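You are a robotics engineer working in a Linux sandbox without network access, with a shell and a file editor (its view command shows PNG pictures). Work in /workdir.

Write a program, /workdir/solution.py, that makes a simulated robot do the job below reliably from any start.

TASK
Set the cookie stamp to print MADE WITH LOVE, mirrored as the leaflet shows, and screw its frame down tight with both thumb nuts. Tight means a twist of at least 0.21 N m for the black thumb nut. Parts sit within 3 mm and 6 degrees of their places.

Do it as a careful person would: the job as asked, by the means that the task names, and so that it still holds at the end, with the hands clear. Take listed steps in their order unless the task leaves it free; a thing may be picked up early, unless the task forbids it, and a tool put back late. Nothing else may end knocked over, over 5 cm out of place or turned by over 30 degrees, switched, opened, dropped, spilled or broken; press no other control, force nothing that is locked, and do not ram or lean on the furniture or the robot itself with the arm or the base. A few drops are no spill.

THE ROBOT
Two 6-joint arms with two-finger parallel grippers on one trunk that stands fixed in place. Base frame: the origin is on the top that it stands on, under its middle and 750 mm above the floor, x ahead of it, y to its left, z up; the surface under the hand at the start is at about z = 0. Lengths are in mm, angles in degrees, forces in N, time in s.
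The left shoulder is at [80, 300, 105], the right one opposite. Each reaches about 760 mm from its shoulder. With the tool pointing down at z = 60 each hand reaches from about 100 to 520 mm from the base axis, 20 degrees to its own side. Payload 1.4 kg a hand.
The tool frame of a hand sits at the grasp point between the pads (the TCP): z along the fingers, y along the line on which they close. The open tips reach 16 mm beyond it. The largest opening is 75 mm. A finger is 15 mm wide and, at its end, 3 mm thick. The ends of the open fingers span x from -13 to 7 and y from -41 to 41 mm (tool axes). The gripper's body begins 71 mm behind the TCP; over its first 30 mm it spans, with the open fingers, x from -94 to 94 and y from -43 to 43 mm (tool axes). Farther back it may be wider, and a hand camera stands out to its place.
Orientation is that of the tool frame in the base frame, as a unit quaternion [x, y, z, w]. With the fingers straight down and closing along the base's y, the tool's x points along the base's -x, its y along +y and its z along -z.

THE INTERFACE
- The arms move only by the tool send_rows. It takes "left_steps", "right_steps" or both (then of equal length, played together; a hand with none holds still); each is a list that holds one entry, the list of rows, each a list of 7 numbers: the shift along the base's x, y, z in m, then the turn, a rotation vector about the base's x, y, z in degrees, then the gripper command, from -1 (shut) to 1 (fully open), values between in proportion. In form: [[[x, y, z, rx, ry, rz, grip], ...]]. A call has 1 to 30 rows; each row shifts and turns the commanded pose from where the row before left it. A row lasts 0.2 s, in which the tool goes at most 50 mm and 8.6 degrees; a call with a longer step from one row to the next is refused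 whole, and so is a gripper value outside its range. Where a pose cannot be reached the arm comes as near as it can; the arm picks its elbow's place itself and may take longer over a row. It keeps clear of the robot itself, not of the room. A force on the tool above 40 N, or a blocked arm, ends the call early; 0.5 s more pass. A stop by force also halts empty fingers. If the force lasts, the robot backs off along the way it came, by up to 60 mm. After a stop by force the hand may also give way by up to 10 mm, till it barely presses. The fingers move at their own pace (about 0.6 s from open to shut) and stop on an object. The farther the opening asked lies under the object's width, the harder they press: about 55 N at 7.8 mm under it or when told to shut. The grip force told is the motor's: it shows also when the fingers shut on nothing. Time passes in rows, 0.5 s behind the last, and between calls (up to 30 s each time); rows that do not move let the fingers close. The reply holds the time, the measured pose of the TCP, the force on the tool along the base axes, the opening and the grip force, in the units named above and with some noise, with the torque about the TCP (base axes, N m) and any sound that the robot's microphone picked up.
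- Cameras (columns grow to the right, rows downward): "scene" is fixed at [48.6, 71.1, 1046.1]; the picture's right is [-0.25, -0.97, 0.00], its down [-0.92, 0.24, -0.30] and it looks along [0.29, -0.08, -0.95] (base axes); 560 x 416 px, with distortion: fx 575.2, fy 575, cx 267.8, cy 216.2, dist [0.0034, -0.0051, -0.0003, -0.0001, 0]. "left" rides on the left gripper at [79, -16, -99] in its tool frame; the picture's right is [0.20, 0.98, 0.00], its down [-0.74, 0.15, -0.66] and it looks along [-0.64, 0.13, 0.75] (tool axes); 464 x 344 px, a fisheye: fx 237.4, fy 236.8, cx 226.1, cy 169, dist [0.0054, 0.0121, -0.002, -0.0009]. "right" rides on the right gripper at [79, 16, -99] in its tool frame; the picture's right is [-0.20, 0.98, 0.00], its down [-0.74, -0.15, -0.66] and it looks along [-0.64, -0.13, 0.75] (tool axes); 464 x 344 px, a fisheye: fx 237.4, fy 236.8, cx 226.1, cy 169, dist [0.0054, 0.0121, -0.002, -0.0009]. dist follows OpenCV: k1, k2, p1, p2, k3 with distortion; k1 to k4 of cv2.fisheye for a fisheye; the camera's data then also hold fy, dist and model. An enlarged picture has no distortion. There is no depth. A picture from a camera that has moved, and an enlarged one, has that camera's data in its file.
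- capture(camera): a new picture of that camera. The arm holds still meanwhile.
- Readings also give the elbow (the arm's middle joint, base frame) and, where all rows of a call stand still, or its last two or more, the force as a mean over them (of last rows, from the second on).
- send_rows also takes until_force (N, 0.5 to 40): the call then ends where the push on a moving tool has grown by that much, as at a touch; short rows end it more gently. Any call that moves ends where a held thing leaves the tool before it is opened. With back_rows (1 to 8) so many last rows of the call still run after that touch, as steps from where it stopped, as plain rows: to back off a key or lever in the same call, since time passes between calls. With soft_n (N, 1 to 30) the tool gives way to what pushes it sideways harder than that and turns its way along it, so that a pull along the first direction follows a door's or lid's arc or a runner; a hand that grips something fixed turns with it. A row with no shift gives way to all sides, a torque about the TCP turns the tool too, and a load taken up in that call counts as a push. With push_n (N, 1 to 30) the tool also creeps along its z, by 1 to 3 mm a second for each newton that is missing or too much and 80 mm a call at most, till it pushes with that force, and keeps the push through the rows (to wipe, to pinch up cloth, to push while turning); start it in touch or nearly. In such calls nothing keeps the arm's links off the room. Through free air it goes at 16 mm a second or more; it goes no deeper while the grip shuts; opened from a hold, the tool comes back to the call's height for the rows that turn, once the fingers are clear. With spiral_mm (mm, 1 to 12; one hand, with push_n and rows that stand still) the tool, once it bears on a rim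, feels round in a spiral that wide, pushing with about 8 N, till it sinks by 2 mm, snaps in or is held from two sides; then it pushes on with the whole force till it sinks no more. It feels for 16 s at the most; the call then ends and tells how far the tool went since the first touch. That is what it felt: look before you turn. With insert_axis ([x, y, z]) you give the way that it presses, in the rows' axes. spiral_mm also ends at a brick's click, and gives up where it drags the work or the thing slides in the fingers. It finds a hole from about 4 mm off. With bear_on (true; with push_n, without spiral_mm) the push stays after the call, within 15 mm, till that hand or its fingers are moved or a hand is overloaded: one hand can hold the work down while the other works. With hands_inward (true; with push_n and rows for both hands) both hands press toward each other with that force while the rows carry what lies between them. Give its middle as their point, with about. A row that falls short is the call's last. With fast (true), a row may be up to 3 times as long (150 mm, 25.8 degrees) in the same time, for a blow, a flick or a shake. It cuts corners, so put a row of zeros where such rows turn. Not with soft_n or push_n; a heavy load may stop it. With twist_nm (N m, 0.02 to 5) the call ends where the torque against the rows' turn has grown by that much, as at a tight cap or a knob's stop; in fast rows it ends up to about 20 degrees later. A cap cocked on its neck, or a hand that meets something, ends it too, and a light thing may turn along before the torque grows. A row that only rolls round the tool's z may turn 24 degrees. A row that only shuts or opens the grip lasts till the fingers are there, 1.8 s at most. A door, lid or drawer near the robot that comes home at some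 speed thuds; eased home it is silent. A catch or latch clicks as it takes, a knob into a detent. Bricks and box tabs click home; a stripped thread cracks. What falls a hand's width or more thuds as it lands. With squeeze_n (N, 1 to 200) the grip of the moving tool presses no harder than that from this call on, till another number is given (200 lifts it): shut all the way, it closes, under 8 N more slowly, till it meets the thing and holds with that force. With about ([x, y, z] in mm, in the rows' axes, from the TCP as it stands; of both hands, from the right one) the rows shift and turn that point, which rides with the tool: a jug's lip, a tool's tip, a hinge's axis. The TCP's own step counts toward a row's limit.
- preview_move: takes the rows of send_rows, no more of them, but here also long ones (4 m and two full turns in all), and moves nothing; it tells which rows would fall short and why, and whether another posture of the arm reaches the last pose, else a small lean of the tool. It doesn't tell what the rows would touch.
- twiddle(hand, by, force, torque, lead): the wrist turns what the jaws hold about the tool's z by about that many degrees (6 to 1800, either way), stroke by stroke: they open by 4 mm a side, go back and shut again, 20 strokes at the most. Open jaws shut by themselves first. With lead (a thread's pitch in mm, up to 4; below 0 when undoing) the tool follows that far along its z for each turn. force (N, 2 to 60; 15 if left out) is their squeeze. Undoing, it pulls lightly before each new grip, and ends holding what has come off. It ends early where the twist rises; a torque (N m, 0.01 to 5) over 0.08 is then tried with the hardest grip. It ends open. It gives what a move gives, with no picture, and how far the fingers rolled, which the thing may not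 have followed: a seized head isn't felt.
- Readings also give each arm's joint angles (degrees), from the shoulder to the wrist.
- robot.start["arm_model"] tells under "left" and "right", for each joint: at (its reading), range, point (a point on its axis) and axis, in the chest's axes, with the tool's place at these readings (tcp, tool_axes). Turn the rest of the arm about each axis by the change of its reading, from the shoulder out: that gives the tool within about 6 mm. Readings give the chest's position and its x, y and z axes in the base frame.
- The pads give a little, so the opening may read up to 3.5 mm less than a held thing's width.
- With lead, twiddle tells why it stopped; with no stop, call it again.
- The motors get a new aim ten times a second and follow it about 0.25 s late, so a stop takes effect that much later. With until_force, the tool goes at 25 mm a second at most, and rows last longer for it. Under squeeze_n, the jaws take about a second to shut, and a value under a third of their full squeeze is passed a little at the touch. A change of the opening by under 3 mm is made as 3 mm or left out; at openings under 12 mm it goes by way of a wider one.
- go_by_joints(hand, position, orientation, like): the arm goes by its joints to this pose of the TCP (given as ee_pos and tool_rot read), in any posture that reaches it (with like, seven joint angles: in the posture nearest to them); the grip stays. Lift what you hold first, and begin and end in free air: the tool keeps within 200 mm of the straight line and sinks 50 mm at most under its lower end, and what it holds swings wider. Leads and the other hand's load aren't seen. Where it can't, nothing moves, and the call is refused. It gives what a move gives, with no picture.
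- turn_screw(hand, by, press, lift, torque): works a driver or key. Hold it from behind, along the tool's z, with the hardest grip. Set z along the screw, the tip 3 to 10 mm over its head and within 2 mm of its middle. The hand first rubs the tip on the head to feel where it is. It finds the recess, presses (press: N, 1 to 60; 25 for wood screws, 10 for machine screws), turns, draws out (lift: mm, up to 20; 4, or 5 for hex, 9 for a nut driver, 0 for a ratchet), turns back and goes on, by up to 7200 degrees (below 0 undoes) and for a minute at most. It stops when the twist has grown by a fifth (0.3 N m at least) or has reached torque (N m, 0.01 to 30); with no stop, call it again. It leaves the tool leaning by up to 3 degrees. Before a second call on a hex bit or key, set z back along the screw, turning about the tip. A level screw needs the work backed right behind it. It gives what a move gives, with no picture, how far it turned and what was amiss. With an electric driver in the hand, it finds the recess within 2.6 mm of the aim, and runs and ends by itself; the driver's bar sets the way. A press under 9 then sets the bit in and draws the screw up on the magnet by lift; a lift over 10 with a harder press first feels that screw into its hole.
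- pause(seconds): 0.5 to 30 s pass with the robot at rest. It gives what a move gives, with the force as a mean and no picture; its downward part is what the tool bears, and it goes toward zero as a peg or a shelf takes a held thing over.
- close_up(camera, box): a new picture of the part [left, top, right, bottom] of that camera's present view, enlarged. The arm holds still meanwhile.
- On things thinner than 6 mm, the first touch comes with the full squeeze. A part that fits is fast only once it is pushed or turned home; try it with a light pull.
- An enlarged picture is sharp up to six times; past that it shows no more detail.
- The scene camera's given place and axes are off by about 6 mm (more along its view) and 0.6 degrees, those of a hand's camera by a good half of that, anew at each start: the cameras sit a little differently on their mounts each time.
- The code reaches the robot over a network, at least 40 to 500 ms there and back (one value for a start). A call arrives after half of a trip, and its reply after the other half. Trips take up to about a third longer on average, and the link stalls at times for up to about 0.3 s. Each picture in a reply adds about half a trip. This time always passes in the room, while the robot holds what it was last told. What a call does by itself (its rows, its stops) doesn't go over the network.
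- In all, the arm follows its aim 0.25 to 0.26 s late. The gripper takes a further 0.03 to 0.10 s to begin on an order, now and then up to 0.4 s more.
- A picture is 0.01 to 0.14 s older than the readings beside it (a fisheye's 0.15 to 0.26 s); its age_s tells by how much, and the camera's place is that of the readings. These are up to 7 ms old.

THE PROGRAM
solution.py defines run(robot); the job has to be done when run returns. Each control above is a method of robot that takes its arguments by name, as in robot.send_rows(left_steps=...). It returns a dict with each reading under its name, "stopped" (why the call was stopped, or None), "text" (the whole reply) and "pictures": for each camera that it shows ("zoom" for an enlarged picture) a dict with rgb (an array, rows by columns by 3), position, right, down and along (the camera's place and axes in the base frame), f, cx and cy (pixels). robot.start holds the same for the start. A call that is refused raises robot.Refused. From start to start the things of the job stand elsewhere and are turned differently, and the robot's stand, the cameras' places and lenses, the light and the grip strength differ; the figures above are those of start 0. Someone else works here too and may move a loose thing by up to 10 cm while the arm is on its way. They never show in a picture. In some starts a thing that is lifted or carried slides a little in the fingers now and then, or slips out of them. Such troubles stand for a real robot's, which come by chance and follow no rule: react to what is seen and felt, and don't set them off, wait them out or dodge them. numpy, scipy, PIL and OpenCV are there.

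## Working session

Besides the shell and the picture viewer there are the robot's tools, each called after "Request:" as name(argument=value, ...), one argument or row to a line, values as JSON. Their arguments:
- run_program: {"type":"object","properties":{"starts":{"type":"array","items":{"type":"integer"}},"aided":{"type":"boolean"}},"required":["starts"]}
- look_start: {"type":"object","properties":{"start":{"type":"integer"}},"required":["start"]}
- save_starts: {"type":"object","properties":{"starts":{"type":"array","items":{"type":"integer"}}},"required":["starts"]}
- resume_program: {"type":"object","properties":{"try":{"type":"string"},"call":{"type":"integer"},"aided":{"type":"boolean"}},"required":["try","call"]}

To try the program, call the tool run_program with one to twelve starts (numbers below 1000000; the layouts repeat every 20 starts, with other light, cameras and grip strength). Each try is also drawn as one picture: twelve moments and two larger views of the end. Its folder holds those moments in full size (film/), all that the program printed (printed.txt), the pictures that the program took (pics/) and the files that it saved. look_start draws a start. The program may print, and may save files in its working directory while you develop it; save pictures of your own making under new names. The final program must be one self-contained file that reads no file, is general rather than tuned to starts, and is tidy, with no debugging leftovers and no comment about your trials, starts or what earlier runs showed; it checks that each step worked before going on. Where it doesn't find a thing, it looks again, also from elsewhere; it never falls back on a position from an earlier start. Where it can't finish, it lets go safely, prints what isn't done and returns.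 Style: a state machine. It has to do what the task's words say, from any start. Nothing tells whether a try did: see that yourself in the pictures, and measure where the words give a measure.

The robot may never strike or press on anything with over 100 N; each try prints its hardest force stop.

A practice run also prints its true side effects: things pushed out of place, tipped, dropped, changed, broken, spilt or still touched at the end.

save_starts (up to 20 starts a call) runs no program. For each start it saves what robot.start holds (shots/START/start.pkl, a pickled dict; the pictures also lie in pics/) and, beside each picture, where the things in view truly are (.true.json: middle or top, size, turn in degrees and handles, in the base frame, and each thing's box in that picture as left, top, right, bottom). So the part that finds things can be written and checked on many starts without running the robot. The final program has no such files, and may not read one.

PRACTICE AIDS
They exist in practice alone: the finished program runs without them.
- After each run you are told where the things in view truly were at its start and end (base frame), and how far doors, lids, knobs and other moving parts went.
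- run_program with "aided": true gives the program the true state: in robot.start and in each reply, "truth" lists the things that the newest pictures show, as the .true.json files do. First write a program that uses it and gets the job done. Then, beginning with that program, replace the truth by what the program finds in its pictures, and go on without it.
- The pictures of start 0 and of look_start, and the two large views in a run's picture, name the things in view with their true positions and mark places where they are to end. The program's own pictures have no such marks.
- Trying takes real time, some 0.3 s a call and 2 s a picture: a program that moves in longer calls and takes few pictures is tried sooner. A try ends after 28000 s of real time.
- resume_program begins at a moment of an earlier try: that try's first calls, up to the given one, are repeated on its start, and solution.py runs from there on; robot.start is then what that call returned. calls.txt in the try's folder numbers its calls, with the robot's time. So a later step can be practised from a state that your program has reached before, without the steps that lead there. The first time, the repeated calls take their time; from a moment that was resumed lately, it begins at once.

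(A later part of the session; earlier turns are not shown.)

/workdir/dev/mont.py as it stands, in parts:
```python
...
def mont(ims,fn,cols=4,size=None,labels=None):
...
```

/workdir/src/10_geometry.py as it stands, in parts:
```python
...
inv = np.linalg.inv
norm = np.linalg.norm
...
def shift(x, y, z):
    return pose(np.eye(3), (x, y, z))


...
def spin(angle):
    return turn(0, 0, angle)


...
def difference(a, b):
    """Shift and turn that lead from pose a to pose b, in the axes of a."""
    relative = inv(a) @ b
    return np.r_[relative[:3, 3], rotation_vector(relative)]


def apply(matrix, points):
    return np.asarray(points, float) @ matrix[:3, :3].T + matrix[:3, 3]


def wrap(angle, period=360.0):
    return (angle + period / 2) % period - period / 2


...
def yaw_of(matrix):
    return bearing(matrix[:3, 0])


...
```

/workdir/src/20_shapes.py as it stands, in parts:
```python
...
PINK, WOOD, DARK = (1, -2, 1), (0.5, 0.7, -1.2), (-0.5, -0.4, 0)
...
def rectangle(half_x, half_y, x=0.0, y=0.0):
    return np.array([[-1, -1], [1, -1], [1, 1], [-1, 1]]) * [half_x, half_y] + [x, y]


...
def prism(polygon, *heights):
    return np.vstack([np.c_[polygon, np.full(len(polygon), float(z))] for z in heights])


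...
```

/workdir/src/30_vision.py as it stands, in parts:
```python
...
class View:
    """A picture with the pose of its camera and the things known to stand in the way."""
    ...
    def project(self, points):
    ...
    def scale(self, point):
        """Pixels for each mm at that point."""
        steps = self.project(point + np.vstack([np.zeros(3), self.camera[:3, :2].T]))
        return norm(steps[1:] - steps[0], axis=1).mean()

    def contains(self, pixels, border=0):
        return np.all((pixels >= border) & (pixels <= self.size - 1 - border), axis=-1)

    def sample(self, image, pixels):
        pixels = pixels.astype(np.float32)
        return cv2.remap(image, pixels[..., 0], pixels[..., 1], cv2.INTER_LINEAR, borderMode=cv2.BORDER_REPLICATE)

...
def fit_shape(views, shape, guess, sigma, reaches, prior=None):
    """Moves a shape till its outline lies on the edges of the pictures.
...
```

```bash
cd /workdir && cat src/30_vision.py src/40_kinematics.py src/45_room.py
```

```text
# ----------------------------------------------------------------------------------------------
# Pictures, and fitting shapes to their edges
# ----------------------------------------------------------------------------------------------


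class View:
    """A picture with the pose of its camera and the things known to stand in the way."""

    def __init__(self, picture, camera, blockers=()):
        self.rgb = cv2.GaussianBlur(picture["rgb"].astype(np.float32), (0, 0), 0.7)
        self.camera = camera
        self.focal = np.array([picture["f"], picture.get("fy", picture["f"])], float)
        self.middle = np.array([picture["cx"], picture["cy"]], float)
        self.fisheye = np.array(picture["dist"][:4], float) if picture.get("model") == "fisheye" else None
        self.size = np.array(self.rgb.shape[1::-1])
        self.blockers = list(blockers)

    @property
    def eye(self):
        return self.camera[:3, 3]

    def project(self, points):
        local = (np.asarray(points, float) - self.eye) @ self.camera[:3, :3]
        if self.fisheye is None:
            return local[..., :2] / np.maximum(local[..., 2:], 5.0) * self.focal + self.middle
        off_axis = norm(local[..., :2], axis=-1, keepdims=True) + 1e-9
        angle = np.minimum(np.arctan2(off_axis, local[..., 2:]), 1.5)
        angle = angle * np.polyval(np.r_[self.fisheye[::-1], 1], angle ** 2)
        return local[..., :2] / off_axis * angle * self.focal + self.middle

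    def on_level(self, pixel, height):
        """Where the ray through a pixel meets the level plane at that height."""
        flat = (np.asarray(pixel, float) - self.middle) / self.focal
        if self.fisheye is not None:
            flat = cv2.fisheye.undistortPoints(flat.reshape(1, 1, 2), np.eye(3), self.fisheye).ravel()
        ray = self.camera[:3, :3] @ np.r_[flat, 1]
        return self.eye + ray * (height - self.eye[2]) / min(ray[2], -1e-3)

    def scale(self, point):
        """Pixels for each mm at that point."""
        steps = self.project(point + np.vstack([np.zeros(3), self.camera[:3, :2].T]))
        return norm(steps[1:] - steps[0], axis=1).mean()

    def contains(self, pixels, border=0):
        return np.all((pixels >= border) & (pixels <= self.size - 1 - border), axis=-1)

    def sample(self, image, pixels):
        pixels = pixels.astype(np.float32)
        return cv2.remap(image, pixels[..., 0], pixels[..., 1], cv2.INTER_LINEAR, borderMode=cv2.BORDER_REPLICATE)

    def blocked(self, grow=1.0):
        """Mask of the pixels that the blockers hide, widened by so many mm."""
        mask = np.zeros(self.rgb.shape[:2], np.uint8)
        for points in self.blockers:
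            hull = cv2.convexHull(np.round(self.project(points)).astype(np.int32))
            cv2.fillConvexPoly(mask, hull, 1)
            width = 2 * grow * self.focal[0] / norm(points.mean(axis=0) - self.eye)
            cv2.polylines(mask, [hull], True, 1, int(max(1, round(width))))
        return mask > 0

    def from_above(self, image, centre, half, step):
        """The image laid onto the level plane through centre, and where it is known."""
        ticks = np.arange(-half, half + step / 2, step)
        x, y = np.meshgrid(ticks, ticks)
        pixels = self.project(centre + np.stack([x, y, 0 * x], axis=-1))
        clear = self.sample((~self.blocked(3.0) & (self.rgb.sum(axis=2) > 6)).astype(np.float32), pixels)
        return self.sample(image, pixels), self.contains(pixels, 2) & (clear > 0.99)

    def tint(self, weights):
        return self.rgb @ np.array(weights, np.float32)

    def share(self, weights):
        """A tint as a share of the brightness."""
        return self.tint(weights) / (self.rgb.sum(axis=2) + 20)


BLOCKED = 255


@dataclass
class Fit:
    pose: np.ndarray
    support: float  # share of the visible outline that lies on edges of the picture
    count: int  # points of the outline that were visible


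def paint(view, parts, place):
    """Label picture of convex parts, later ones over earlier ones, and each part's outline."""
    labels = np.zeros(view.rgb.shape[:2], np.uint8)
    outlines = []
    for points, label in parts:
        pixels = np.clip(view.project(apply(place, points)), -5000, 5000)
        order = cv2.convexHull(pixels.astype(np.float32), returnPoints=False).ravel()
        cv2.fillConvexPoly(labels, np.round(pixels[order] * 16).astype(np.int32), label, shift=4)
        outlines.append((points[order], label))
    return labels, outlines


def outline_points(view, parts, place, edges, hidden, spacing):
    """Points on the visible borders between labels, their outward normals and their kind."""
    labels, outlines = paint(view, parts, place)
    labels[hidden] = BLOCKED
    first = np.vstack([corners for corners, _ in outlines])
    second = np.vstack([np.roll(corners, -1, axis=0) for corners, _ in outlines])
    owner = np.concatenate([[label] * len(corners) for corners, label in outlines])
    ends = np.r_[0, np.cumsum(norm(second - first, axis=1))]
    marks = np.arange(spacing / 2, ends[-1], spacing)
    side = np.searchsorted(ends, marks) - 1
    along = (second - first)[side] / np.diff(ends)[side, None]
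    points = first[side] + along * (marks - ends[side])[:, None]
    pixels = view.project(apply(place, points))
    tangents = view.project(apply(place, points + 0.1 * along)) - pixels
    normals = tangents[:, ::-1] * [1, -1] / (norm(tangents, axis=1, keepdims=True) + 1e-9)

    def label_at(offset):
        u, v = np.clip(np.round(pixels + offset * normals), 0, view.size - 1).astype(int).T
        return labels[v, u].astype(int)

    inner, outer, beyond = label_at(-1.5), label_at(1.8), label_at(3.0)
    kind = np.full(len(points), -1)
    for index, (inside, outside) in enumerate(edges):
        kind[(owner[side] == inside) & (inner == inside) & (outer == outside) & (beyond == outside)] = index
    keep = (kind >= 0) & view.contains(pixels, 4)
    return points[keep], normals[keep], kind[keep]


def find_edges(view, pixels, normals, kind, edges, reach):
    """Offset in pixels of the best edge along each normal, and how clear that edge is."""
    step = max(0.5, reach / 16)
    offsets = np.arange(-math.ceil(reach / step) - 3, math.ceil(reach / step) + 4) * step
    across = pixels[:, None] + offsets[None, :, None] * normals[:, None]
    sideways = (normals[:, ::-1] * [1, -1])[:, None]
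    colours = sum(view.sample(view.rgb, across + k * sideways) for k in (-1.5, 0, 1.5)) / 3
    fall = (colours[:, :-2] - colours[:, 2:]) / (2 * step)
    slope = norm(fall, axis=2) / 1.5
    for index, tint in enumerate(edges.values()):
        if tint is not None:
            slope[kind == index] = np.maximum(fall[kind == index] @ np.array(tint, np.float32), 0)
    offsets = offsets[1:-1]
    peaks = (slope[:, 1:-1] >= slope[:, :-2]) & (slope[:, 1:-1] >= slope[:, 2:])
    merit = np.sqrt(slope[:, 1:-1]) * peaks * np.exp(-0.5 * (offsets[1:-1] / reach) ** 2)
    best = merit.argmax(axis=1) + 1
    rows = np.arange(len(best))
    near = np.abs(offsets - offsets[best, None]) <= max(2.0, 2 * step)
    mass = np.maximum(slope - 0.6 * slope[rows, best, None], 0) * near + 1e-9
    clarity = np.clip((slope[rows, best] - 1.2) / 3.0, 0, 1) * (merit[rows, best - 1] > 0)
    return (mass @ offsets) / mass.sum(axis=1), clarity


def fit_shape(views, shape, guess, sigma, reaches, prior=None):
    """Moves a shape till its outline lies on the edges of the pictures.

    sigma tells how far it may stray from the prior pose (three shifts and three turns in its own
    axes), reaches how many mm to search for edges in each round.
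    """
    prior = guess if prior is None else prior
    place = guess.copy()
    hidden = [view.blocked() for view in views]
    stiffness = 1 / np.asarray(sigma, float) ** 2
    support, count = 0.0, 0
    for reach in reaches:
        seen = []
        for view, mask in zip(views, hidden):
            parts = shape.parts(apply(inv(place), view.eye))
            points, normals, kind = outline_points(view, parts, place, shape.edges, mask, shape.spacing)
            if len(points) < 6:
                continue
            world = apply(place, points)
            pixels = view.project(world)
            pixel_reach = max(2.0, reach * view.scale(np.median(world, axis=0)))
            offsets, clarity = find_edges(view, pixels, normals, kind, shape.edges, pixel_reach)
            jacobian = np.stack([np.sum((view.project(apply(place @ displacement(nudge), points)) - pixels)
                                        * normals, axis=1) / 0.05 for nudge in np.eye(6) * 0.05], axis=1)
            tolerance = max(0.9, 0.13 * view.scale(np.median(world, axis=0)))
            seen.append((jacobian, offsets, clarity, np.full(len(points), pixel_reach), np.full(len(points), tolerance)))
        if not seen:
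            return Fit(place, 0.0, 0)
        jacobian, offsets, clarity, pixel_reach, tolerance = (np.concatenate(x) for x in zip(*seen))
        strayed = difference(prior, place)
        change = np.zeros(6)
        for narrow in (1.0, 0.6, 0.4, 0.25, 0.2):
            width = np.maximum(pixel_reach * narrow, tolerance)
            weight = clarity / (1 + ((offsets - jacobian @ change) / width) ** 2) ** 2
            weight *= min(1.0, 60 / len(offsets)) / (0.5 * width) ** 2
            change = np.linalg.solve(jacobian.T @ (jacobian * weight[:, None]) + np.diag(stiffness),
                                     jacobian.T @ (offsets * weight) - stiffness * strayed)
        place = place @ displacement(change)
        on_edge = (np.abs(offsets - jacobian @ change) < 1.5 * tolerance) & (clarity > 0.3)
        support, count = float(on_edge.mean()), len(offsets)
    return Fit(place, support, count)


def search_flat(views, polygons, centre, half, count=3):
    """Likely level poses of a flat figure that looks the same when turned half round.

    The pictures are laid onto the level plane through centre, and the figure's sides are matched
    with the edges of the same direction there.
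    """
    step = 2.0
    strength, known = 0, 0
    for view in views:
        plan, valid = view.from_above(np.log(view.rgb + 25), centre, half, step / 2)
        gx, gy = (cv2.Sobel(plan, cv2.CV_32F, *order, scale=1 / 8) for order in ((1, 0), (0, 1)))
        doubled = ((gx + 1j * gy) ** 2).sum(axis=2)
        doubled = doubled / (np.abs(doubled) + 0.04 ** 2)
        valid = cv2.erode(valid.astype(np.uint8), np.ones((5, 5), np.uint8))
        strength, known = strength + doubled * valid, known + valid
    strength = strength / np.maximum(known, 1)
    channels = [cv2.GaussianBlur(part.astype(np.float32), (0, 0), 1.2)[::2, ::2].copy()
                for part in (strength.real, strength.imag)]
    sides = [(a, b) for polygon in polygons for a, b in zip(polygon, np.roll(polygon, -1, axis=0))]
    points = np.vstack([np.linspace(a, b, int(norm(b - a)) + 1) for a, b in sides])
    angles = np.concatenate([[bearing(b - a) + 90] * (int(norm(b - a)) + 1) for a, b in sides])
    radius = int(norm(points, axis=1).max() / step) + 1
    found = []
    for yaw in range(-180, 0, 2):
        u, v = np.round(points @ spin(yaw)[:2, :2].T / step).astype(int).T + radius
        score = 0
        for channel, wave in zip(channels, (np.cos, np.sin)):
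            kernel = np.zeros((2 * radius + 1, 2 * radius + 1), np.float32)
            np.add.at(kernel, (v, u), wave(np.radians(2 * (angles + yaw))) / len(points))
            score = score + cv2.filter2D(channel, -1, kernel, borderType=cv2.BORDER_CONSTANT)
        _, best, _, (u, v) = cv2.minMaxLoc(score)
        found.append((best, shift(*(centre + [u * step - half, v * step - half, 0])) @ spin(yaw)))
    chosen = []
    for _, place in sorted(found, key=lambda item: -item[0]):
        if all(apart(place, other) > 8 or abs(wrap(yaw_of(place) - yaw_of(other), 180)) > 8 for other in chosen):
            chosen.append(place)
    return chosen[:count]

# ----------------------------------------------------------------------------------------------
# Arm kinematics
# ----------------------------------------------------------------------------------------------


class Chain:
    """One arm as six angles: swing, shoulder, elbow, wrist pitch, wrist side lean and roll."""

    def __init__(self, start, side):
        model = start["arm_model"][side]
        chest = pose(np.array(start["chest axes"]).T, start["chest position"])
        used = [i for i, axis in enumerate(model["axis"]) if any(axis)]
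        points = apply(chest, np.array(model["point"])[used])
        axes = np.array(model["axis"])[used] @ chest[:3, :3].T
        tool_axes = Rotation.from_matrix(np.array(model["tool_axes"]).T).as_matrix()
        self.start_tool = chest @ pose(tool_axes, model["tcp"])
        centre = points[5] + axes[5] * ((points[4] - points[5]) @ axes[5])
        self.foot = points[0][:2]
        self.shoulder = (norm(points[1][:2] - self.foot), points[1][2])
        self.links = (norm(points[2] - points[1]), norm(points[3] - points[2]), norm(centre - points[3]))
        self.wrist = apply(inv(self.start_tool), centre)
        here = self.inverse(self.start_tool)
        ahead, left, up = heading(here[0]), heading(here[0] + 90), np.array([0, 0, 1])
        signs = np.sign(np.sum(axes * [up, left, left, left, ahead, -self.start_tool[:3, 2]], axis=1))
        travel = np.array(model["range"])[used] - np.array(model["at"])[used, None]
        self.low, self.high = np.sort(here[:, None] + signs[:, None] * travel, axis=1).T

    def forward(self, q):
        pitches = np.radians(np.cumsum(q[1:4]))
        out = self.shoulder[0] + np.cos(pitches) @ self.links
        height = self.shoulder[1] - np.sin(pitches) @ self.links
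        hand = turn(0, sum(q[1:4]) - 90, 0) @ turn(q[4], 0, 0) @ spin(q[5]) @ DOWN
        return shift(*self.foot, 0) @ spin(q[0]) @ shift(out, 0, height) @ hand @ shift(*-self.wrist)

    def inverse(self, tool):
        """The angles that give this tool pose, or None if it lies too far away."""
        centre = apply(tool, self.wrist)
        dx, dy = centre[:2] - self.foot
        swing = math.atan2(dy, dx)
        c, s = math.cos(swing), math.sin(swing)
        local = np.array([[c, s, 0], [-s, c, 0], [0, 0, 1]]) @ tool[:3, :3]
        pitch = math.atan2(-local[2, 2], local[0, 2])
        side = math.asin(max(-1.0, min(1.0, local[1, 2])))
        ahead = np.array([math.sin(pitch), 0, math.cos(pitch)])
        roll = math.atan2(-ahead @ local[:, 1], -ahead @ local[:, 0])
        upper, fore, hand = self.links
        out = math.hypot(dx, dy) - self.shoulder[0] - hand * math.cos(pitch)
        down = self.shoulder[1] - centre[2] - hand * math.sin(pitch)
        bend = (out * out + down * down - upper * upper - fore * fore) / (2 * upper * fore)
        if abs(bend) >= 1:
            return None
        elbow = math.acos(bend)
        shoulder = math.atan2(down, out) - math.atan2(fore * math.sin(elbow), upper + fore * bend)
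        return np.degrees([swing, shoulder, elbow, pitch - shoulder - elbow, side, roll])

    def margin(self, q):
        """Degrees left to the nearest joint limit."""
        return min((q - self.low).min(), (self.high - q).min())


# ----------------------------------------------------------------------------------------------
# Keeping clear of things
# ----------------------------------------------------------------------------------------------


class Obstacles:
    """The table and some boxes, each given as a pose and its corner points in that pose's axes."""

    def __init__(self, solids):
        middles = [place @ shift(*(points.min(axis=0) + points.max(axis=0)) / 2) for place, points in solids]
        self.places = np.array(middles).reshape(-1, 4, 4)
        self.halves = np.array([np.ptp(points, axis=0) / 2 for _, points in solids]).reshape(-1, 3)

    def clearance(self, points):
        """Least distance from the points to a box; below 0 where one is inside."""
        middle = points.mean(axis=0)
        near = (norm(self.places[:, :3, 3] - middle, axis=1) - norm(self.halves, axis=1)
                < norm(points - middle, axis=1).max() + 30)
        if not near.any():
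            return 30.0
        places = self.places[near]
        beyond = np.abs((points[None] - places[:, None, :3, 3]) @ places[:, :3, :3]) - self.halves[near, None]
        return min(30.0, (norm(np.maximum(beyond, 0), axis=2) + np.minimum(beyond.max(axis=2), 0)).min())


def wires(corners, spacing):
    """Points along all the lines between the corners that lie on their hull."""
    pairs = {tuple(sorted(pair)) for face in ConvexHull(corners, qhull_options="QJ").simplices
             for pair in zip(face, np.roll(face, 1))}
    points = np.vstack([np.linspace(corners[a], corners[b], int(norm(corners[a] - corners[b]) / spacing) + 2)
                        for a, b in pairs])
    return points[np.unique(np.round(points / spacing * 2), axis=0, return_index=True)[1]]


HAND_BODY = [prism(rectangle(54, 45, -40, 0), -101, -66), prism(rectangle(36, 36, -44, 0), -215, -101),
             prism(rectangle(15, 32, 86, 0), -122, -83)]


@cache
def hand_points(gap):
    """Points on the fingers, and points on the rest of the hand, in the tool's axes."""
    pieces = Fingers(gap).pieces
    fingers = [wires(piece, spacing) for piece, spacing in zip(pieces, (4, 4, 10, 10))]
    return np.vstack(fingers), np.vstack([wires(piece, 22) for piece in pieces[4:] + HAND_BODY])
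```

```bash
cd /workdir && cat src/50_arm.py src/60_calibration.py dev/x1.py dev/lib.py dev/build.py
```

```text
# ----------------------------------------------------------------------------------------------
# Moving an arm and looking with its camera
# ----------------------------------------------------------------------------------------------


class Mishap(Exception):
    """A step did not work out. The state that took it looks again and decides how to go on."""


def camera_pose(picture):
    axes = Rotation.from_matrix(np.array([picture["right"], picture["down"], picture["along"]], float).T)
    return pose(axes.as_matrix(), picture["position"])


class Arm:
    """Poses are true ones, as the calibration has them; angles are as the motors read them."""

    STICTION = np.array([0.36, 1.17, 0.83, 0.72, 0.69, 0.63])  # how far a joint trails its aim
    BACKLASH = np.array([0.12, 0.0, 0.0, 0.0, 0.12, 0.12])
    OPEN = 75
    TRAVEL_HEIGHT = 68.0  # of the lowest point of hand and load

    def __init__(self, robot, side):
        self.robot, self.side = robot, side
        self.chain = Chain(robot.start, side)
        self.lens = robot.start["pictures"][side]
        self.read_mount = inv(self.chain.start_tool) @ camera_pose(self.lens)
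        self.mount = self.read_mount.copy()
        self.offsets, self.tool_offset = np.zeros(6), np.eye(4)
        self.angles = self.chain.inverse(self.chain.start_tool)
        self.lag, self.play = np.zeros(6), np.zeros(6)
        self.opening = self.gap = self.OPEN
        self.load = np.zeros((0, 3))
        self.reply = robot.start

    # Where the arm is and where it can go

    @property
    def tool(self):
        return self.tool_at(self.angles + self.play)

    def tool_at(self, angles):
        return self.chain.forward(angles + self.offsets) @ self.tool_offset

    def angles_for(self, tool, spare=0.0):
        """The angles for a pose, or None unless they keep so many degrees to spare."""
        angles = self.chain.inverse(tool @ inv(self.tool_offset))
        if angles is None or self.chain.margin(angles - self.offsets) < spare + 1.0:
            return None
        return angles - self.offsets

    def leaning_out(self, tool):
        """The angles for a pose, with the tool leaning outward as far as the wrist needs it."""
        axis = heading(bearing(tool[:2, 3] - self.chain.foot) - 90)
        for lean in np.arange(0, 60, 0.5):
            angles = self.angles_for(pose((turn(*axis * lean) @ tool)[:3, :3], tool[:3, 3]))
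            if angles is not None:
                return angles
        raise Mishap(f"the {self.side} arm does not reach that far")

    def outline(self):
        return np.vstack([*hand_points(round(self.gap)), self.load])

    # Calls to the robot

    def note(self, read_tool, aimed=0.0):
        """Takes in a reading, after the aim has moved by so much."""
        angles = self.chain.inverse(read_tool)
        moved, self.angles = angles - self.angles, angles
        self.lag = np.clip(self.lag + aimed - moved, -self.STICTION, self.STICTION)
        self.play = np.clip(self.play - moved, -self.BACKLASH, self.BACKLASH)

    def call(self, control, aimed=0.0, **arguments):
        self.reply = reply = getattr(self.robot, control)(**arguments)
        self.gap = reply[f"{self.side}_finger_gap"]
        self.note(pose(Rotation.from_quat(reply[f"{self.side}_tool_rot"]).as_matrix(), reply[f"{self.side}_ee_pos"]),
                  aimed)
        return reply

    def send(self, aims, **options):
        """Sends the rows that lead the motors' aim through these angles."""
        grip = float(np.clip(2 * self.opening / self.OPEN - 1, -1, 1))
        track = [self.angles + self.lag]
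        for aim in aims:
            aim = np.clip(aim, self.chain.low + 0.2, self.chain.high - 0.2)
            step = difference(self.chain.forward(track[-1]), self.chain.forward(aim))
            count = math.ceil(max(norm(step[:3]) / 46, norm(step[3:]) / 8.2, 1))
            track.extend(np.linspace(track[-1], aim, count + 1)[1:])
        poses = [self.chain.forward(aim) for aim in track]
        rows = [[*map(float, (b[:3, 3] - a[:3, 3]) / 1000), *map(float, rotation_vector(b @ inv(a))), grip]
                for a, b in zip(poses, poses[1:])]
        for first in range(0, len(rows), 30):
            last = min(first + 30, len(rows))
            reply = self.call("send_rows", track[last] - track[first], **{f"{self.side}_steps": [rows[first:last]]},
                              **options)
            if reply["stopped"]:
                return reply["stopped"]
        return None

    def follow(self, path, rest=2, **options):
        """Leads the joints through these angles, aiming ahead of them by their friction."""
        aims, lag, turned_at = [], self.lag, self.angles
        for angles in path:
            moving = np.abs(angles - turned_at) > 0.02
            lag = np.where(moving, np.sign(angles - turned_at) * self.STICTION, lag)
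            turned_at = np.where(moving, angles, turned_at)
            if not aims:
                aims.append(self.angles + lag)
            aims.append(angles + lag)
        return self.send(aims + aims[-1:] * rest, **options)

    def grip(self, opening, **options):
        self.opening = opening
        self.send([self.angles + self.lag] * 3, **options)

    # Moves

    def line_to(self, tool, step):
        """Angles along the straight line to a pose, in steps of so many mm."""
        start, goal = self.tool_at(self.angles), self.angles_for(tool, -0.7)
        if goal is None:
            raise Mishap(f"the {self.side} arm does not reach the pose")
        goal = goal - np.clip(self.play + self.angles - goal, -self.BACKLASH, self.BACKLASH)
        way = difference(start, self.tool_at(goal))
        count = math.ceil(max(norm(way[:3]) / step, norm(way[3:]) / 6, 1))
        between = (self.angles_for(start @ displacement(way * k / count), -1.0) for k in range(1, count))
        return [angles for angles in between if angles is not None] + [goal]

    def move(self, tool, step=8.0, tolerance=0.5, tries=3):
        """Goes straight to a pose and corrects what is left; returns the mm still missing."""
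        for _ in range(tries):
            stopped = self.follow(self.line_to(tool, step))
            error = difference(self.tool, tool)
            if stopped:
                raise Mishap(f"the {self.side} arm was stopped: {stopped}")
            if norm(error[:3]) + 0.5 * norm(error[3:]) < tolerance:
                break
        return norm(error[:3])

    def way_up(self, angles, outline):
        """Angles that take the hand from these straight up to the travelling height."""
        way, tool = [angles], self.tool_at(angles)
        while apply(self.tool_at(way[-1]), outline)[:, 2].min() < self.TRAVEL_HEIGHT:
            way.append(self.leaning_out(shift(0, 0, 12 * len(way)) @ tool))
        return way

    def way_across(self, stations, outline):
        """Angles through the stations, with the shoulder lifted where the hand would sink."""
        way = []
        for a, b in zip(stations, stations[1:]):
            span = np.abs(b - a)
            count = math.ceil(max(span[:3].max() / (3.5 if len(self.load) else 5), span[3:].max() / 7.5, 1))
            for angles in np.linspace(a, b, count + 1)[1:]:
                for _ in range(3):
                    points = apply(self.tool_at(angles), outline)
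                    lowest = points[points[:, 2].argmin()]
                    missing = max(0.0, self.TRAVEL_HEIGHT - lowest[2])
                    angles[1] -= math.degrees(missing / norm(lowest[:2] - self.chain.foot))
                way.append(angles)
        return way

    def travel(self, tool, tall):
        """Goes up, across and down to a pose, keeping clear of the tall obstacles."""
        goal, outline = self.angles_for(tool, -0.7), self.outline()
        if goal is None:
            raise Mishap(f"the {self.side} arm does not reach the pose")
        up, down = self.way_up(self.angles, outline), self.way_up(goal, outline)[::-1]
        drawn_in = [np.r_[angles[0], -85, 85, 80, 0, angles[5]] for angles in (up[-1], down[0])]
        ends = min(tall.clearance(apply(self.tool_at(angles), outline)) for angles in (up[-1], down[0]))
        for detour in ([], [np.mean(drawn_in, axis=0)], drawn_in):
            across = self.way_across([up[-1], *detour, down[0]], outline)
            if min(tall.clearance(apply(self.tool_at(angles), outline)) for angles in across) > min(15, ends - 2):
                break
        stopped = self.follow(up[1:] + across + down[1:], rest=3)
        if stopped:
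            raise Mishap(f"the {self.side} arm was stopped: {stopped}")

    # Pictures

    def view_of(self, picture):
        tool = self.tool
        blockers = [apply(tool, piece) for piece in Fingers(self.gap).pieces + [prism(rectangle(58, 62, -36, 0), -90, -58)]]
        return View(picture, tool @ self.mount, blockers)

    def look(self, points=None):
        """A picture of all that the camera sees, or an enlarged one of these points."""
        if points is None:
            picture = self.robot.capture(camera=self.side)["pictures"][self.side]
        else:
            whole = View(self.lens, self.tool @ self.mount)
            pixels = np.clip(whole.project(points), 0, whole.size)
            half = np.maximum(np.ptp(pixels, axis=0) / 2, 36)
            middle = np.clip((pixels.min(axis=0) + pixels.max(axis=0)) / 2, half, whole.size - half)
            box = [int(x) for x in np.r_[middle - half, middle + half]]
            picture = self.robot.close_up(camera=self.side, box=box)["pictures"]["zoom"]
        return self.view_of(picture)

    def viewpoints(self, point, distances, tall):
        """Reachable poses from which the camera sees a point beside the fingers, at such distances."""
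        eye, outline = self.mount[:3, 3], self.outline()
        outward = bearing(point[:2] - self.chain.foot)
        for distance in distances:
            target = np.array([eye[0] - 0.26 * distance, 0, eye[2] + 0.965 * distance])
            for azimuth in range(-105, 106, 35):
                for lean in (0, 12, 24, 36, 48):
                    axes = turn(*heading(outward - 90) * lean) @ spin(outward + azimuth) @ DOWN
                    tool = shift(*point) @ axes @ shift(*-target)
                    if self.angles_for(tool, 2) is not None:
                        points = apply(tool, outline)
                        if points[:, 2].min() > self.TRAVEL_HEIGHT - 10 and tall.clearance(points) > 25:
                            yield tool

# ----------------------------------------------------------------------------------------------
# Calibration: the fingertips tell where the camera sits, the block what the joints are off by
# ----------------------------------------------------------------------------------------------

FINGERTIPS = np.array([[7, y, z] for y in (-48, 48) for z in (-8, 26)])


def find_mount(arm, views):
    """Fits the fingers to pictures whose cameras are given in the tool's axes."""
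    fits = [fit_shape(views, Fingers(arm.gap), shift(0, y, z), [10] * 3 + [0.01] * 3, (6, 4, 2, 1, 0.5, 0.5), np.eye(4))
            for y in (-5, 0, 5) for z in (-10, -3, 4)]
    best = max(fits, key=lambda fit: fit.support)
    if best.support > 0.7:
        arm.mount = inv(best.pose) @ arm.read_mount
    return best.support > 0.7


def solve_offsets(sightings, mounts, block):
    """Corrects the arms so that all their sightings agree on one level block, and returns its pose.

    A sighting is an arm, its angles and the block's pose in the axes of its camera.
    """
    spread = np.r_[[2.5] * 6, [0.35] * 3, [1.5] * 3]
    tip = shift(7, 0, Fingers.TIP)

    def adopt(values):
        for (arm, mount), own in zip(mounts.items(), values[3:].reshape(-1, 12)):
            arm.offsets, arm.tool_offset = own[:6], shift(*own[9:])
            arm.mount = tip @ turn(*own[6:9]) @ inv(tip) @ mount
        return shift(*values[:2], Block.HEIGHT) @ spin(values[2])

    def misfit(values):
        place = adopt(values)
        errors = [difference(place, arm.tool_at(angles) @ arm.mount @ seen) / [0.5, 0.5, 0.5, 0.15, 0.15, 0.15]
                  for arm, angles, seen in sightings]
        return np.r_[np.ravel(errors), (values[3:].reshape(-1, 12) / spread).ravel()]

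    start = np.r_[block[:2, 3], yaw_of(block), np.zeros(12 * len(mounts))]
    rough = least_squares(misfit, start, max_nfev=6).x
    return adopt(least_squares(misfit, rough, loss="soft_l1", f_scale=2.0, max_nfev=8).x)


def spread_out(arm, poses, count):
    """So many of the poses, as unlike in their angles as can be, in the order of their roll."""
    angles = np.array([arm.angles_for(tool) for tool in poses]) * [2, 1, 1, 1, 1.5, 0.6]
    chosen = [int(np.argmin([lean_of(tool @ DOWN) + 0.1 * abs(q[5]) for tool, q in zip(poses, angles)]))]
    while len(chosen) < min(count, len(poses)):
        chosen.append(int(norm(angles[:, None] - angles[chosen], axis=2).min(axis=1).argmax()))
    return [poses[i] for i in sorted(chosen, key=lambda i: angles[i, 5])]
import pickle,time
np.set_printoptions(precision=2,suppress=True,linewidth=200)
def nearest_half_turn(place, like):
    return place if abs(wrap(yaw_of(place)-yaw_of(like)))<90 else place@spin(180)
def run(robot):
    arms={s:Arm(robot,s) for s in('left','right')};L,R=arms['left'],arms['right']
    tall=Obstacles([(shift(480,0,0)@turn(0,31,0),prism(rectangle(50,900,50,0),0,300))])
    def park(a):
        sg=1 if a.side=='left' else -1
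        a.travel(a.tool_at(np.array([sg*20,-90,80,85,0,0.])),tall)
    out=dict(start=robot.start,cal=[],servo=[],tiles=[],over=[],fing=[])
    truth=robot.start['truth'];b=[t for t in truth if 'block' in t['name']][0]
    block=shift(*b['centre'][:2],28)@spin(b['yaw']);sight=[];mounts={}
    for a,o in((R,L),(L,R)):
        park(o);fv=[]
        for T in spread_out(a,list(a.viewpoints(block[:3,3],(170,210,260),tall)),12):
            a.travel(T,tall)
            if a not in mounts:
                v=a.look(apply(a.tool,FINGERTIPS));v.camera=a.read_mount;v.blockers=[];fv.append(v)
                if len(fv)>1 and find_mount(a,fv): mounts[a]=a.mount.copy();print(a.side,'mount',(a.mount-a.read_mount)[:3,3])
            v=a.look(apply(block,prism(Block.OUTLINE,0)))
            fs=[fit_shape([v],Block(),g,[20,20,20,5,5,5],(8,5,3,1.5,.8,.5)) for g in [block]+search_flat([v],Block.FIGURE,block[:3,3],160)]
            f=max(fs,key=lambda f:f.support);P=nearest_half_turn(f.pose,block)
            print(a.side,a.angles,[round(f.support,2) for f in fs],f.count,difference(block,P))
            out['cal'].append((a.side,a.angles+a.play,a.play.copy(),inv(v.camera)@P,f.support))
            if f.support>.6: sight.append((a,a.angles+a.play,inv(v.camera)@P))
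        block=solve_offsets(sight,mounts,block)
    for a in arms.values(): print(a.side,a.offsets,a.tool_offset[:3,3],difference(mounts[a],a.mount))
    print('block',block[:3,3],yaw_of(block),b)
    E=np.array([difference(block,a.tool_at(q)@a.mount@s) for a,q,s in sight]);print('rms',E.std(0))
    r=robot.close_up(camera='left',box=[100,100,200,200]);print(list(r.keys()))
    rng=np.random.default_rng(1)
    for a,o in((R,L),):
        park(o)
        for yaw in (0,80):
            base=shift(*block[:2,3],75)@spin(bearing(block[:2,3]-a.chain.foot)+yaw)@DOWN
            if a.angles_for(base,2) is None: continue
            a.travel(shift(0,0,15)@base,tall);T=base
            for k in range(14):
                s=[3,1,.4,1.5][k%4];T=base@displacement(np.r_[rng.normal(0,s,3),rng.normal(0,s*.3,3)])
                if k%7==6: T=shift(0,0,-15)@T
                errs=[]
                for it in range(3):
                    a.follow(a.line_to(T,8));errs.append(difference(T,a.tool))
                    if norm(errs[-1][:3])+.5*norm(errs[-1][3:])<.4: break
                q0=a.angles.copy();v=a.look(apply(block,prism(rectangle(70,62),0)))
                f=fit_shape([v],Block(),block,[5,5,5,2,2,2],(2,1,.6,.4))
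                true=block@inv(f.pose)@a.tool
                print(k,[float(round(norm(e[:3]),2)) for e in errs],'true-model',difference(a.tool,true),round(f.support,2))
                out['servo'].append((a.side,a.angles.copy(),a.play.copy(),a.lag.copy(),inv(v.camera)@f.pose,errs,T))
            q0=a.angles.copy();a.call('pause',seconds=10);print('creep',a.angles-q0)
    out['mounts']={a.side:m for a,m in mounts.items()};out['arms']={s:(a.offsets,a.mount,a.tool_offset) for s,a in arms.items()};out['block']=block
    pickle.dump(out,open('x1.pkl','wb'))
    print('.'*1500)
import glob,sys,pickle,json,time
sys.path.insert(0,'/workdir/dev')
from mont import mont
for _f in sorted(glob.glob('/workdir/src/*.py')): exec(compile(open(_f).read(),_f,'exec'))
np.set_printoptions(precision=2,suppress=True,linewidth=200)
def campose(p): return pose(Rotation.from_matrix(np.array([p['right'],p['down'],p['along']],float).T).as_matrix(),p['position'])
def overlay(view,shape,place,k=2,crop=None,gamma=1):
    im=np.clip(255*(view.rgb/255)**gamma,0,255).astype(np.uint8)
    im=cv2.resize(im,None,fx=k,fy=k,interpolation=cv2.INTER_CUBIC)
    pts,n,kind=outline_points(view,shape.parts(apply(inv(place),view.eye)),place,shape.edges,view.blocked(),shape.spacing)
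    uv=(view.project(apply(place,pts))+.5)*k-.5
    for (u,v),c in zip(uv,kind): cv2.circle(im,(int(round(u*16)),int(round(v*16))),12,[(0,255,0),(0,120,255),(255,255,0),(0,255,255)][c%4],-1,cv2.LINE_AA,4)
    if crop and len(uv):
        c=(uv.min(0)+uv.max(0))/2;h=int(np.ptp(uv,axis=0).max()/2+crop*k)
        im=cv2.getRectSubPix(im,(2*h,2*h),tuple(np.round(c)))
    return im
def measured(view,shape,place,reach=1.0):
    pts,n,kind=outline_points(view,shape.parts(apply(inv(place),view.eye)),place,shape.edges,view.blocked(),shape.spacing)
    w=apply(place,pts);uv=view.project(w);sc=view.scale(np.median(w,axis=0))
    o,c=find_edges(view,uv,n,kind,shape.edges,max(2,reach*sc));k=c>.5
    return uv[k]+o[k,None]*n[k],n[k],np.array([list(shape.edges)[i][0] for i in kind[k]]),sc
def edge_dist(view,shape,place,m):
    uv,n,lab,sc=m;A=[];B=[];L=[]
    for p,l in shape.parts(apply(inv(place),view.eye)):
        px=view.project(apply(place,p));h=px[cv2.convexHull(px.astype('f4'),returnPoints=False).ravel()];A.append(h);B.append(np.roll(h,-1,0));L+=[l]*len(h)
    A=np.vstack(A);B=np.vstack(B);t=B-A;ln=norm(t,axis=1)+1e-9;t=t/ln[:,None];N=t[:,::-1]*[1,-1]
    d=uv[:,None]-A;a=(d*t).sum(2);s=(d*N).sum(2);D=np.hypot(a-np.clip(a,0,ln),s)+100*((n@N.T<.8)|(lab[:,None]!=np.array(L)))
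    i=D.argmin(1);r=np.arange(len(i));return np.clip(s[r,i],-20,20)/sc
def refine_dims(items,make,d0,sig=(50,50,50,20,20,20),dsig=1.0,reach=1.0,rounds=2):
    """items: [views, pose, extra]; make(dims, extra)->shape"""
    d=np.array(d0,float);d0=d.copy();n=len(d)
    for it in range(rounds):
        M=[[measured(v,make(d,getattr(v,'extra',e)),T,reach) for v in vs] for vs,T,e in items]
        H=np.diag(1/np.broadcast_to(dsig,(n,))**2);g=H@(d0-d);back=[];allr=[]
        for (vs,T,e),ms in zip(items,M):
            f=lambda dd,x: np.concatenate([edge_dist(v,make(dd,getattr(v,'extra',e)),T@displacement(x),m) for v,m in zip(vs,ms)])
            r=f(d,np.zeros(6));Jd=np.array([(r-f(d+np.eye(n)[i]*.02,np.zeros(6)))/.02 for i in range(n)]).T;Jx=np.array([(r-f(d,np.eye(6)[i]*.02))/.02 for i in range(6)]).T
            w=1/(1+(r/.4)**2)**2/.2**2*((np.abs(Jd).max(1)<5)&(np.abs(Jx).max(1)<8));allr.append(r)
            Hx=np.linalg.inv(Jx.T@(Jx*w[:,None])+np.diag(1/np.array(sig)**2.));Hdx=Jd.T@(Jx*w[:,None]);gx=Jx.T@(w*r)
            H+=Jd.T@(Jd*w[:,None])-Hdx@Hx@Hdx.T;g+=Jd.T@(w*r)-Hdx@Hx@gx;back.append((Hx,Hdx,gx))
        dd=np.linalg.solve(H,g);d=d+dd
        for itx,(Hx,Hdx,gx) in zip(items,back): itx[1]=itx[1]@displacement(Hx@(gx-Hdx.T@dd))
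        print(it,d,'mad',np.median(np.abs(np.concatenate(allr))).round(3))
    return d
import glob,sys
s=''.join(open(f).read() for f in sorted(glob.glob('/workdir/src/*.py')))
for extra in sys.argv[1:]: s+='\n\n'+open('/workdir/dev/'+extra).read()
open('/workdir/solution.py','w').write(s);compile(s,'s','exec');print(s.count('\n'),'lines')
```

View /workdir/start0/pics/000_scene.png

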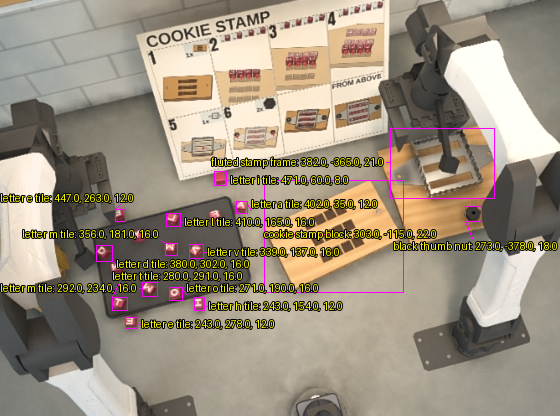

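```bash
cd /workdir && cat dev/mont.py && ls view | head -50 && ls shots/0 shots/0/pics && python -c "
import json
t=json.load(open('shots/0/pics/'+sorted(__import__('os').listdir('shots/0/pics'))[-1]))
print(json.dumps(t)[:1500])
" ; ls runs
```

```text
import numpy as np, cv2
def mont(ims,fn,cols=4,size=None,labels=None):
    ims=[np.ascontiguousarray(i if i.ndim==3 else np.dstack([i]*3)).astype(np.uint8) for i in ims]
    if size: ims=[cv2.resize(i,(size,int(i.shape[0]*size/i.shape[1])),interpolation=cv2.INTER_AREA if i.shape[1]>size else cv2.INTER_CUBIC) for i in ims]
    h=max(i.shape[0] for i in ims);w=max(i.shape[1] for i in ims)
    W=np.zeros((h*((len(ims)+cols-1)//cols),w*cols,3),np.uint8)
    for k,i in enumerate(ims):
        i=i.copy()
        cv2.putText(i,str(labels[k] if labels else k),(3,14),0,.5,(0,255,0),1)
        W[k//cols*h:k//cols*h+i.shape[0],k%cols*w:k%cols*w+i.shape[1]]=i
    cv2.imwrite('/workdir/view/'+fn,W[:,:,::-1])
a.png
b.png
m0.png
m1.png
m2.png
m3.png
s0.png
z.png
z2.png
shots/0:
pics
start.pkl

shots/0/pics:
000_left.json
000_left.png
000_left.true.json
000_right.json
000_right.png
000_right.true.json
000_scene.json
000_scene.png
000_scene.true.json
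{"time_s": 0.0, "things": [{"name": "cookie stamp block", "centre": [303.0, -115.0, 22.0], "size": [220.0, 125.0, 44.0], "yaw": -80.0, "tilt": 0, "foot_top_z": [0.0, 44.0], "box": [264, 180, 403, 292]}, {"name": "letter m tile", "centre": [292.0, 234.0, 16.0], "size": [18.0, 18.0, 24.0], "yaw": 45.0, "tilt": 0, "foot_top_z": [4.0, 28.0], "box": [142, 282, 157, 296]}, {"name": "letter a tile", "centre": [402.0, 35.0, 12.0], "size": [18.0, 18.0, 24.0], "yaw": -114.0, "tilt": 0, "foot_top_z": [0.0, 24.0], "box": [236, 201, 247, 213]}, {"name": "letter d tile", "centre": [380.0, 302.0, 16.0], "size": [18.0, 18.0, 24.0], "yaw": 39.0, "tilt": 0, "foot_top_z": [4.0, 28.0], "box": [96, 245, 112, 261]}, {"name": "letter e tile", "centre": [243.0, 278.0, 12.0], "size": [18.0, 18.0, 24.0], "yaw": -104.0, "tilt": 0, "foot_top_z": [0.0, 24.0], "box": [125, 317, 137, 328]}, {"name": "letter m tile", "centre": [356.0, 181.0, 16.0], "size": [18.0, 18.0, 24.0], "yaw": 70.0, "tilt": 0, "foot_top_z": [4.0, 28.0], "box": [165, 243, 177, 255]}, {"name": "letter i tile", "centre": [471.0, 60.0, 8.0], "size": [18.0, 18.0, 24.0], "yaw": -96.0, "tilt": 99, "foot_top_z": [-2.0, 19.0], "box": [214, 171, 226, 185]}, {"name": "letter t tile", "centre": [280.0, 291.0, 16.0], "size": [18.0, 18.0, 24.0], "yaw": -119.0, "tilt": 0, "foot_top_z": [4.0, 28.0], "box": [112, 297, 127, 310]}, {"name": "letter h tile", "centre": [243.0, 154.0, 12.0], "size": [18.0, 18.0, 24.0], "yaw": 169.0, "tilt": 0, "foot_top_z"
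002_start0
003_start0
004_start0
004_start5
004_start9
005_start0
005_start8
005_start9
006_start17
007_start0
007_start6
007_start8
008_start0
008_start12
008_start7
009_start0
010_start0
010_start7
011_start7
```

```bash
cd /workdir && cat > dev/v4.py <<'EOF'
from lib import *
d=pickle.load(open('/workdir/runs/007_start0/x1.pkl','rb'))
print(d.keys(), d['tiles'][0].keys())
mont([t['rgb'] for t in d['tiles']],'a.png',cols=4,size=340)
for t in d['truth']: print(t['name'],t['centre'],t['yaw'],t['tilt'])
print([ (t['focal'][0].round(),t['camera'][:3,3].round()) for t in d['tiles']])
EOF
cd dev && python v4.py
```

```text
dict_keys(['start', 'cal', 'servo', 'tiles', 'over', 'fing', 'arms', 'block', 'truth']) dict_keys(['rgb', 'camera', 'focal', 'middle', 'fisheye', 'blockers'])
cookie stamp block [303.0, -115.0, 22.0] -80.0 0
letter m tile [292.0, 234.0, 16.0] 45.0 0
letter a tile [402.0, 35.0, 12.0] -114.0 0
letter d tile [380.0, 302.0, 16.0] 39.0 0
letter e tile [243.0, 278.0, 12.0] -104.0 0
letter m tile [356.0, 181.0, 16.0] 70.0 0
letter i tile [471.0, 60.0, 8.0] -96.0 99
letter t tile [280.0, 291.0, 16.0] -119.0 0
letter h tile [243.0, 154.0, 12.0] 169.0 0
letter l tile [410.0, 165.0, 16.0] -123.0 0
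letter o tile [271.0, 190.0, 16.0] 89.0 0
letter v tile [339.0, 137.0, 16.0] 129.0 0
letter e tile [447.0, 263.0, 12.0] -88.0 0
fluted stamp frame [382.0, -365.0, 21.0] -90.0 0
black thumb nut [273.0, -378.0, 18.0] 142.0 0
black thumb nut [265.0, -436.0, 18.0] -105.0 0
[(np.float64(450.0), array([188., 122., 166.])), (np.float64(484.0), array([168., 189., 168.])), (np.float64(539.0), array([154., 246., 168.])), (np.float64(534.0), array([149., 282., 167.])), (np.float64(542.0), array([228., 283., 163.])), (np.float64(523.0), array([236., 234., 169.])), (np.float64(507.0), array([242., 172., 169.])), (np.float64(473.0), array([253., 108., 168.])), (np.float64(494.0), array([326.,  97., 170.])), (np.float64(531.0), array([319., 160., 170.])), (np.float64(542.0), array([309., 228., 166.])), (np.float64(534.0), array([309., 283., 167.]))]
```

View /workdir/view/a.png

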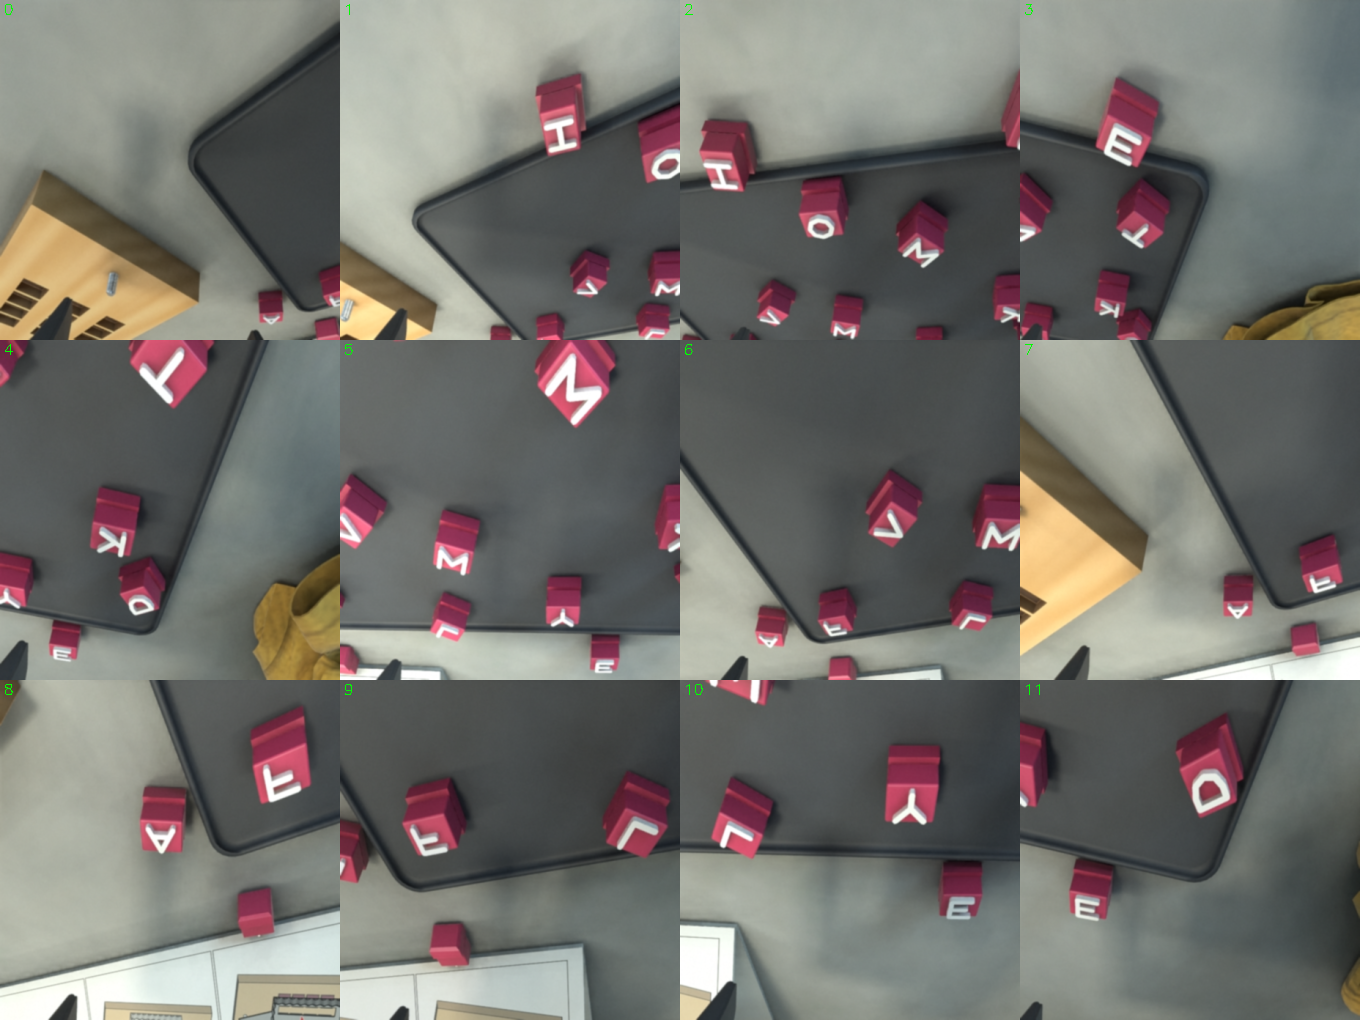

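```bash
cd /workdir
cat > dev/t_letters.py <<'EOF'
from lib import *
def load_view(d):
    v=View.__new__(View);v.__dict__.update(d);v.rgb=np.asarray(v.rgb,np.float32);v.size=np.array(v.rgb.shape[1::-1]);return v
class T0:
    FOOT=np.vstack([prism(rectangle(7.5,7.5),0),prism(rectangle(9,9),2,9)]);HEAD=prism(rectangle(8.85,6.85),9,21)
    edges={(1,0):PINK,(2,0):PINK,(3,0):PINK,(4,0):PINK,(2,1):None,(4,3):None};spacing=.7
    def parts(s,eye): return [(s.FOOT,1),(prism(rectangle(9,9),9),2),(s.HEAD,3),(prism(rectangle(8.85,6.85),21),4)]
if __name__=='__main__':
  acc={}
  for st in (0,6,8):
    d=pickle.load(open(f'/workdir/runs/007_start{st}/x1.pkl','rb'))
    V=[load_view(t) for t in d['tiles']]
    b=d['truth'][0];Bt=shift(*b['centre'][:2],28)@spin(b['yaw']);B=d['block']
    if abs(wrap(yaw_of(B)-b['yaw']))>90:B=B@spin(180)
    G=B@inv(Bt)
    things=[(t['name'][7],G@shift(*t['centre'][:2],t['foot_top_z'][0])@spin(t['yaw'])) for t in d['truth'] if 'tile' in t['name'] and t['tilt']==0]
    for name,P in things:
        for v in V:
            uv=v.project(apply(P,[0,0,12]));sc=v.scale(P[:3,3]);e=apply(inv(P),v.eye)
            if not v.contains(uv,18*sc) or sc<3.3 or e[2]/norm(e)<.75: continue
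            f=max((fit_shape([v],T0(),P@shift(a,b_,0),[6,6,4,.5,.5,6],(4,2.5,1.5,.8,.5,.4)) for a,b_ in((0,0),(4,0),(-4,0),(0,4),(0,-4))),key=lambda f:f.support)
            if f.support<.6: continue
            t=np.arange(-10,10.01,.1);x,y=np.meshgrid(t,-t);px=v.project(apply(f.pose,np.stack([x,y,0*x+22.5],-1)))
            im=v.sample(v.rgb,px);acc.setdefault(name,[]).append((im,f.support,sc,difference(P,f.pose)))
  pickle.dump(acc,open('/workdir/data/letters.pkl','wb'))
  ims=[];lab=[]
  for n,l in sorted(acc.items()):
    im=cv2.resize(np.mean([x[0] for x in l],0),(402,402)).clip(0,255).astype(np.uint8)
    for k in range(-8,9,2): 
        im[201+20*k,::3]=(0,255,0) if k%4==0 else (0,0,255);im[::3,201+20*k]=(0,255,0) if k%4==0 else (0,0,255)
    ims.append(im);lab.append(n+str(len(l)));print(n,len(l),np.mean([x[1] for x in l]).round(2),np.mean([x[3] for x in l],0))
  mont(ims,'a.png',cols=4,labels=lab,size=330)
EOF
cd dev && python t_letters.py
```

```text
a 1 1.0 [-1.9  -1.01 -0.77 -0.31  0.53 -0.61]
e 1 0.92 [ 1.3   0.52 -1.57 -0.07  0.04  0.27]
h 1 0.99 [-0.8   1.09 -1.34  0.43  0.2  -0.19]
l 2 0.99 [-0.34 -1.19 -1.21  0.5   0.19  0.14]
m 2 0.97 [-0.12  1.4  -0.88  0.51  0.46 -0.85]
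t 1 1.0 [-0.3  -0.14 -0.34 -0.52  0.49 -0.03]
```

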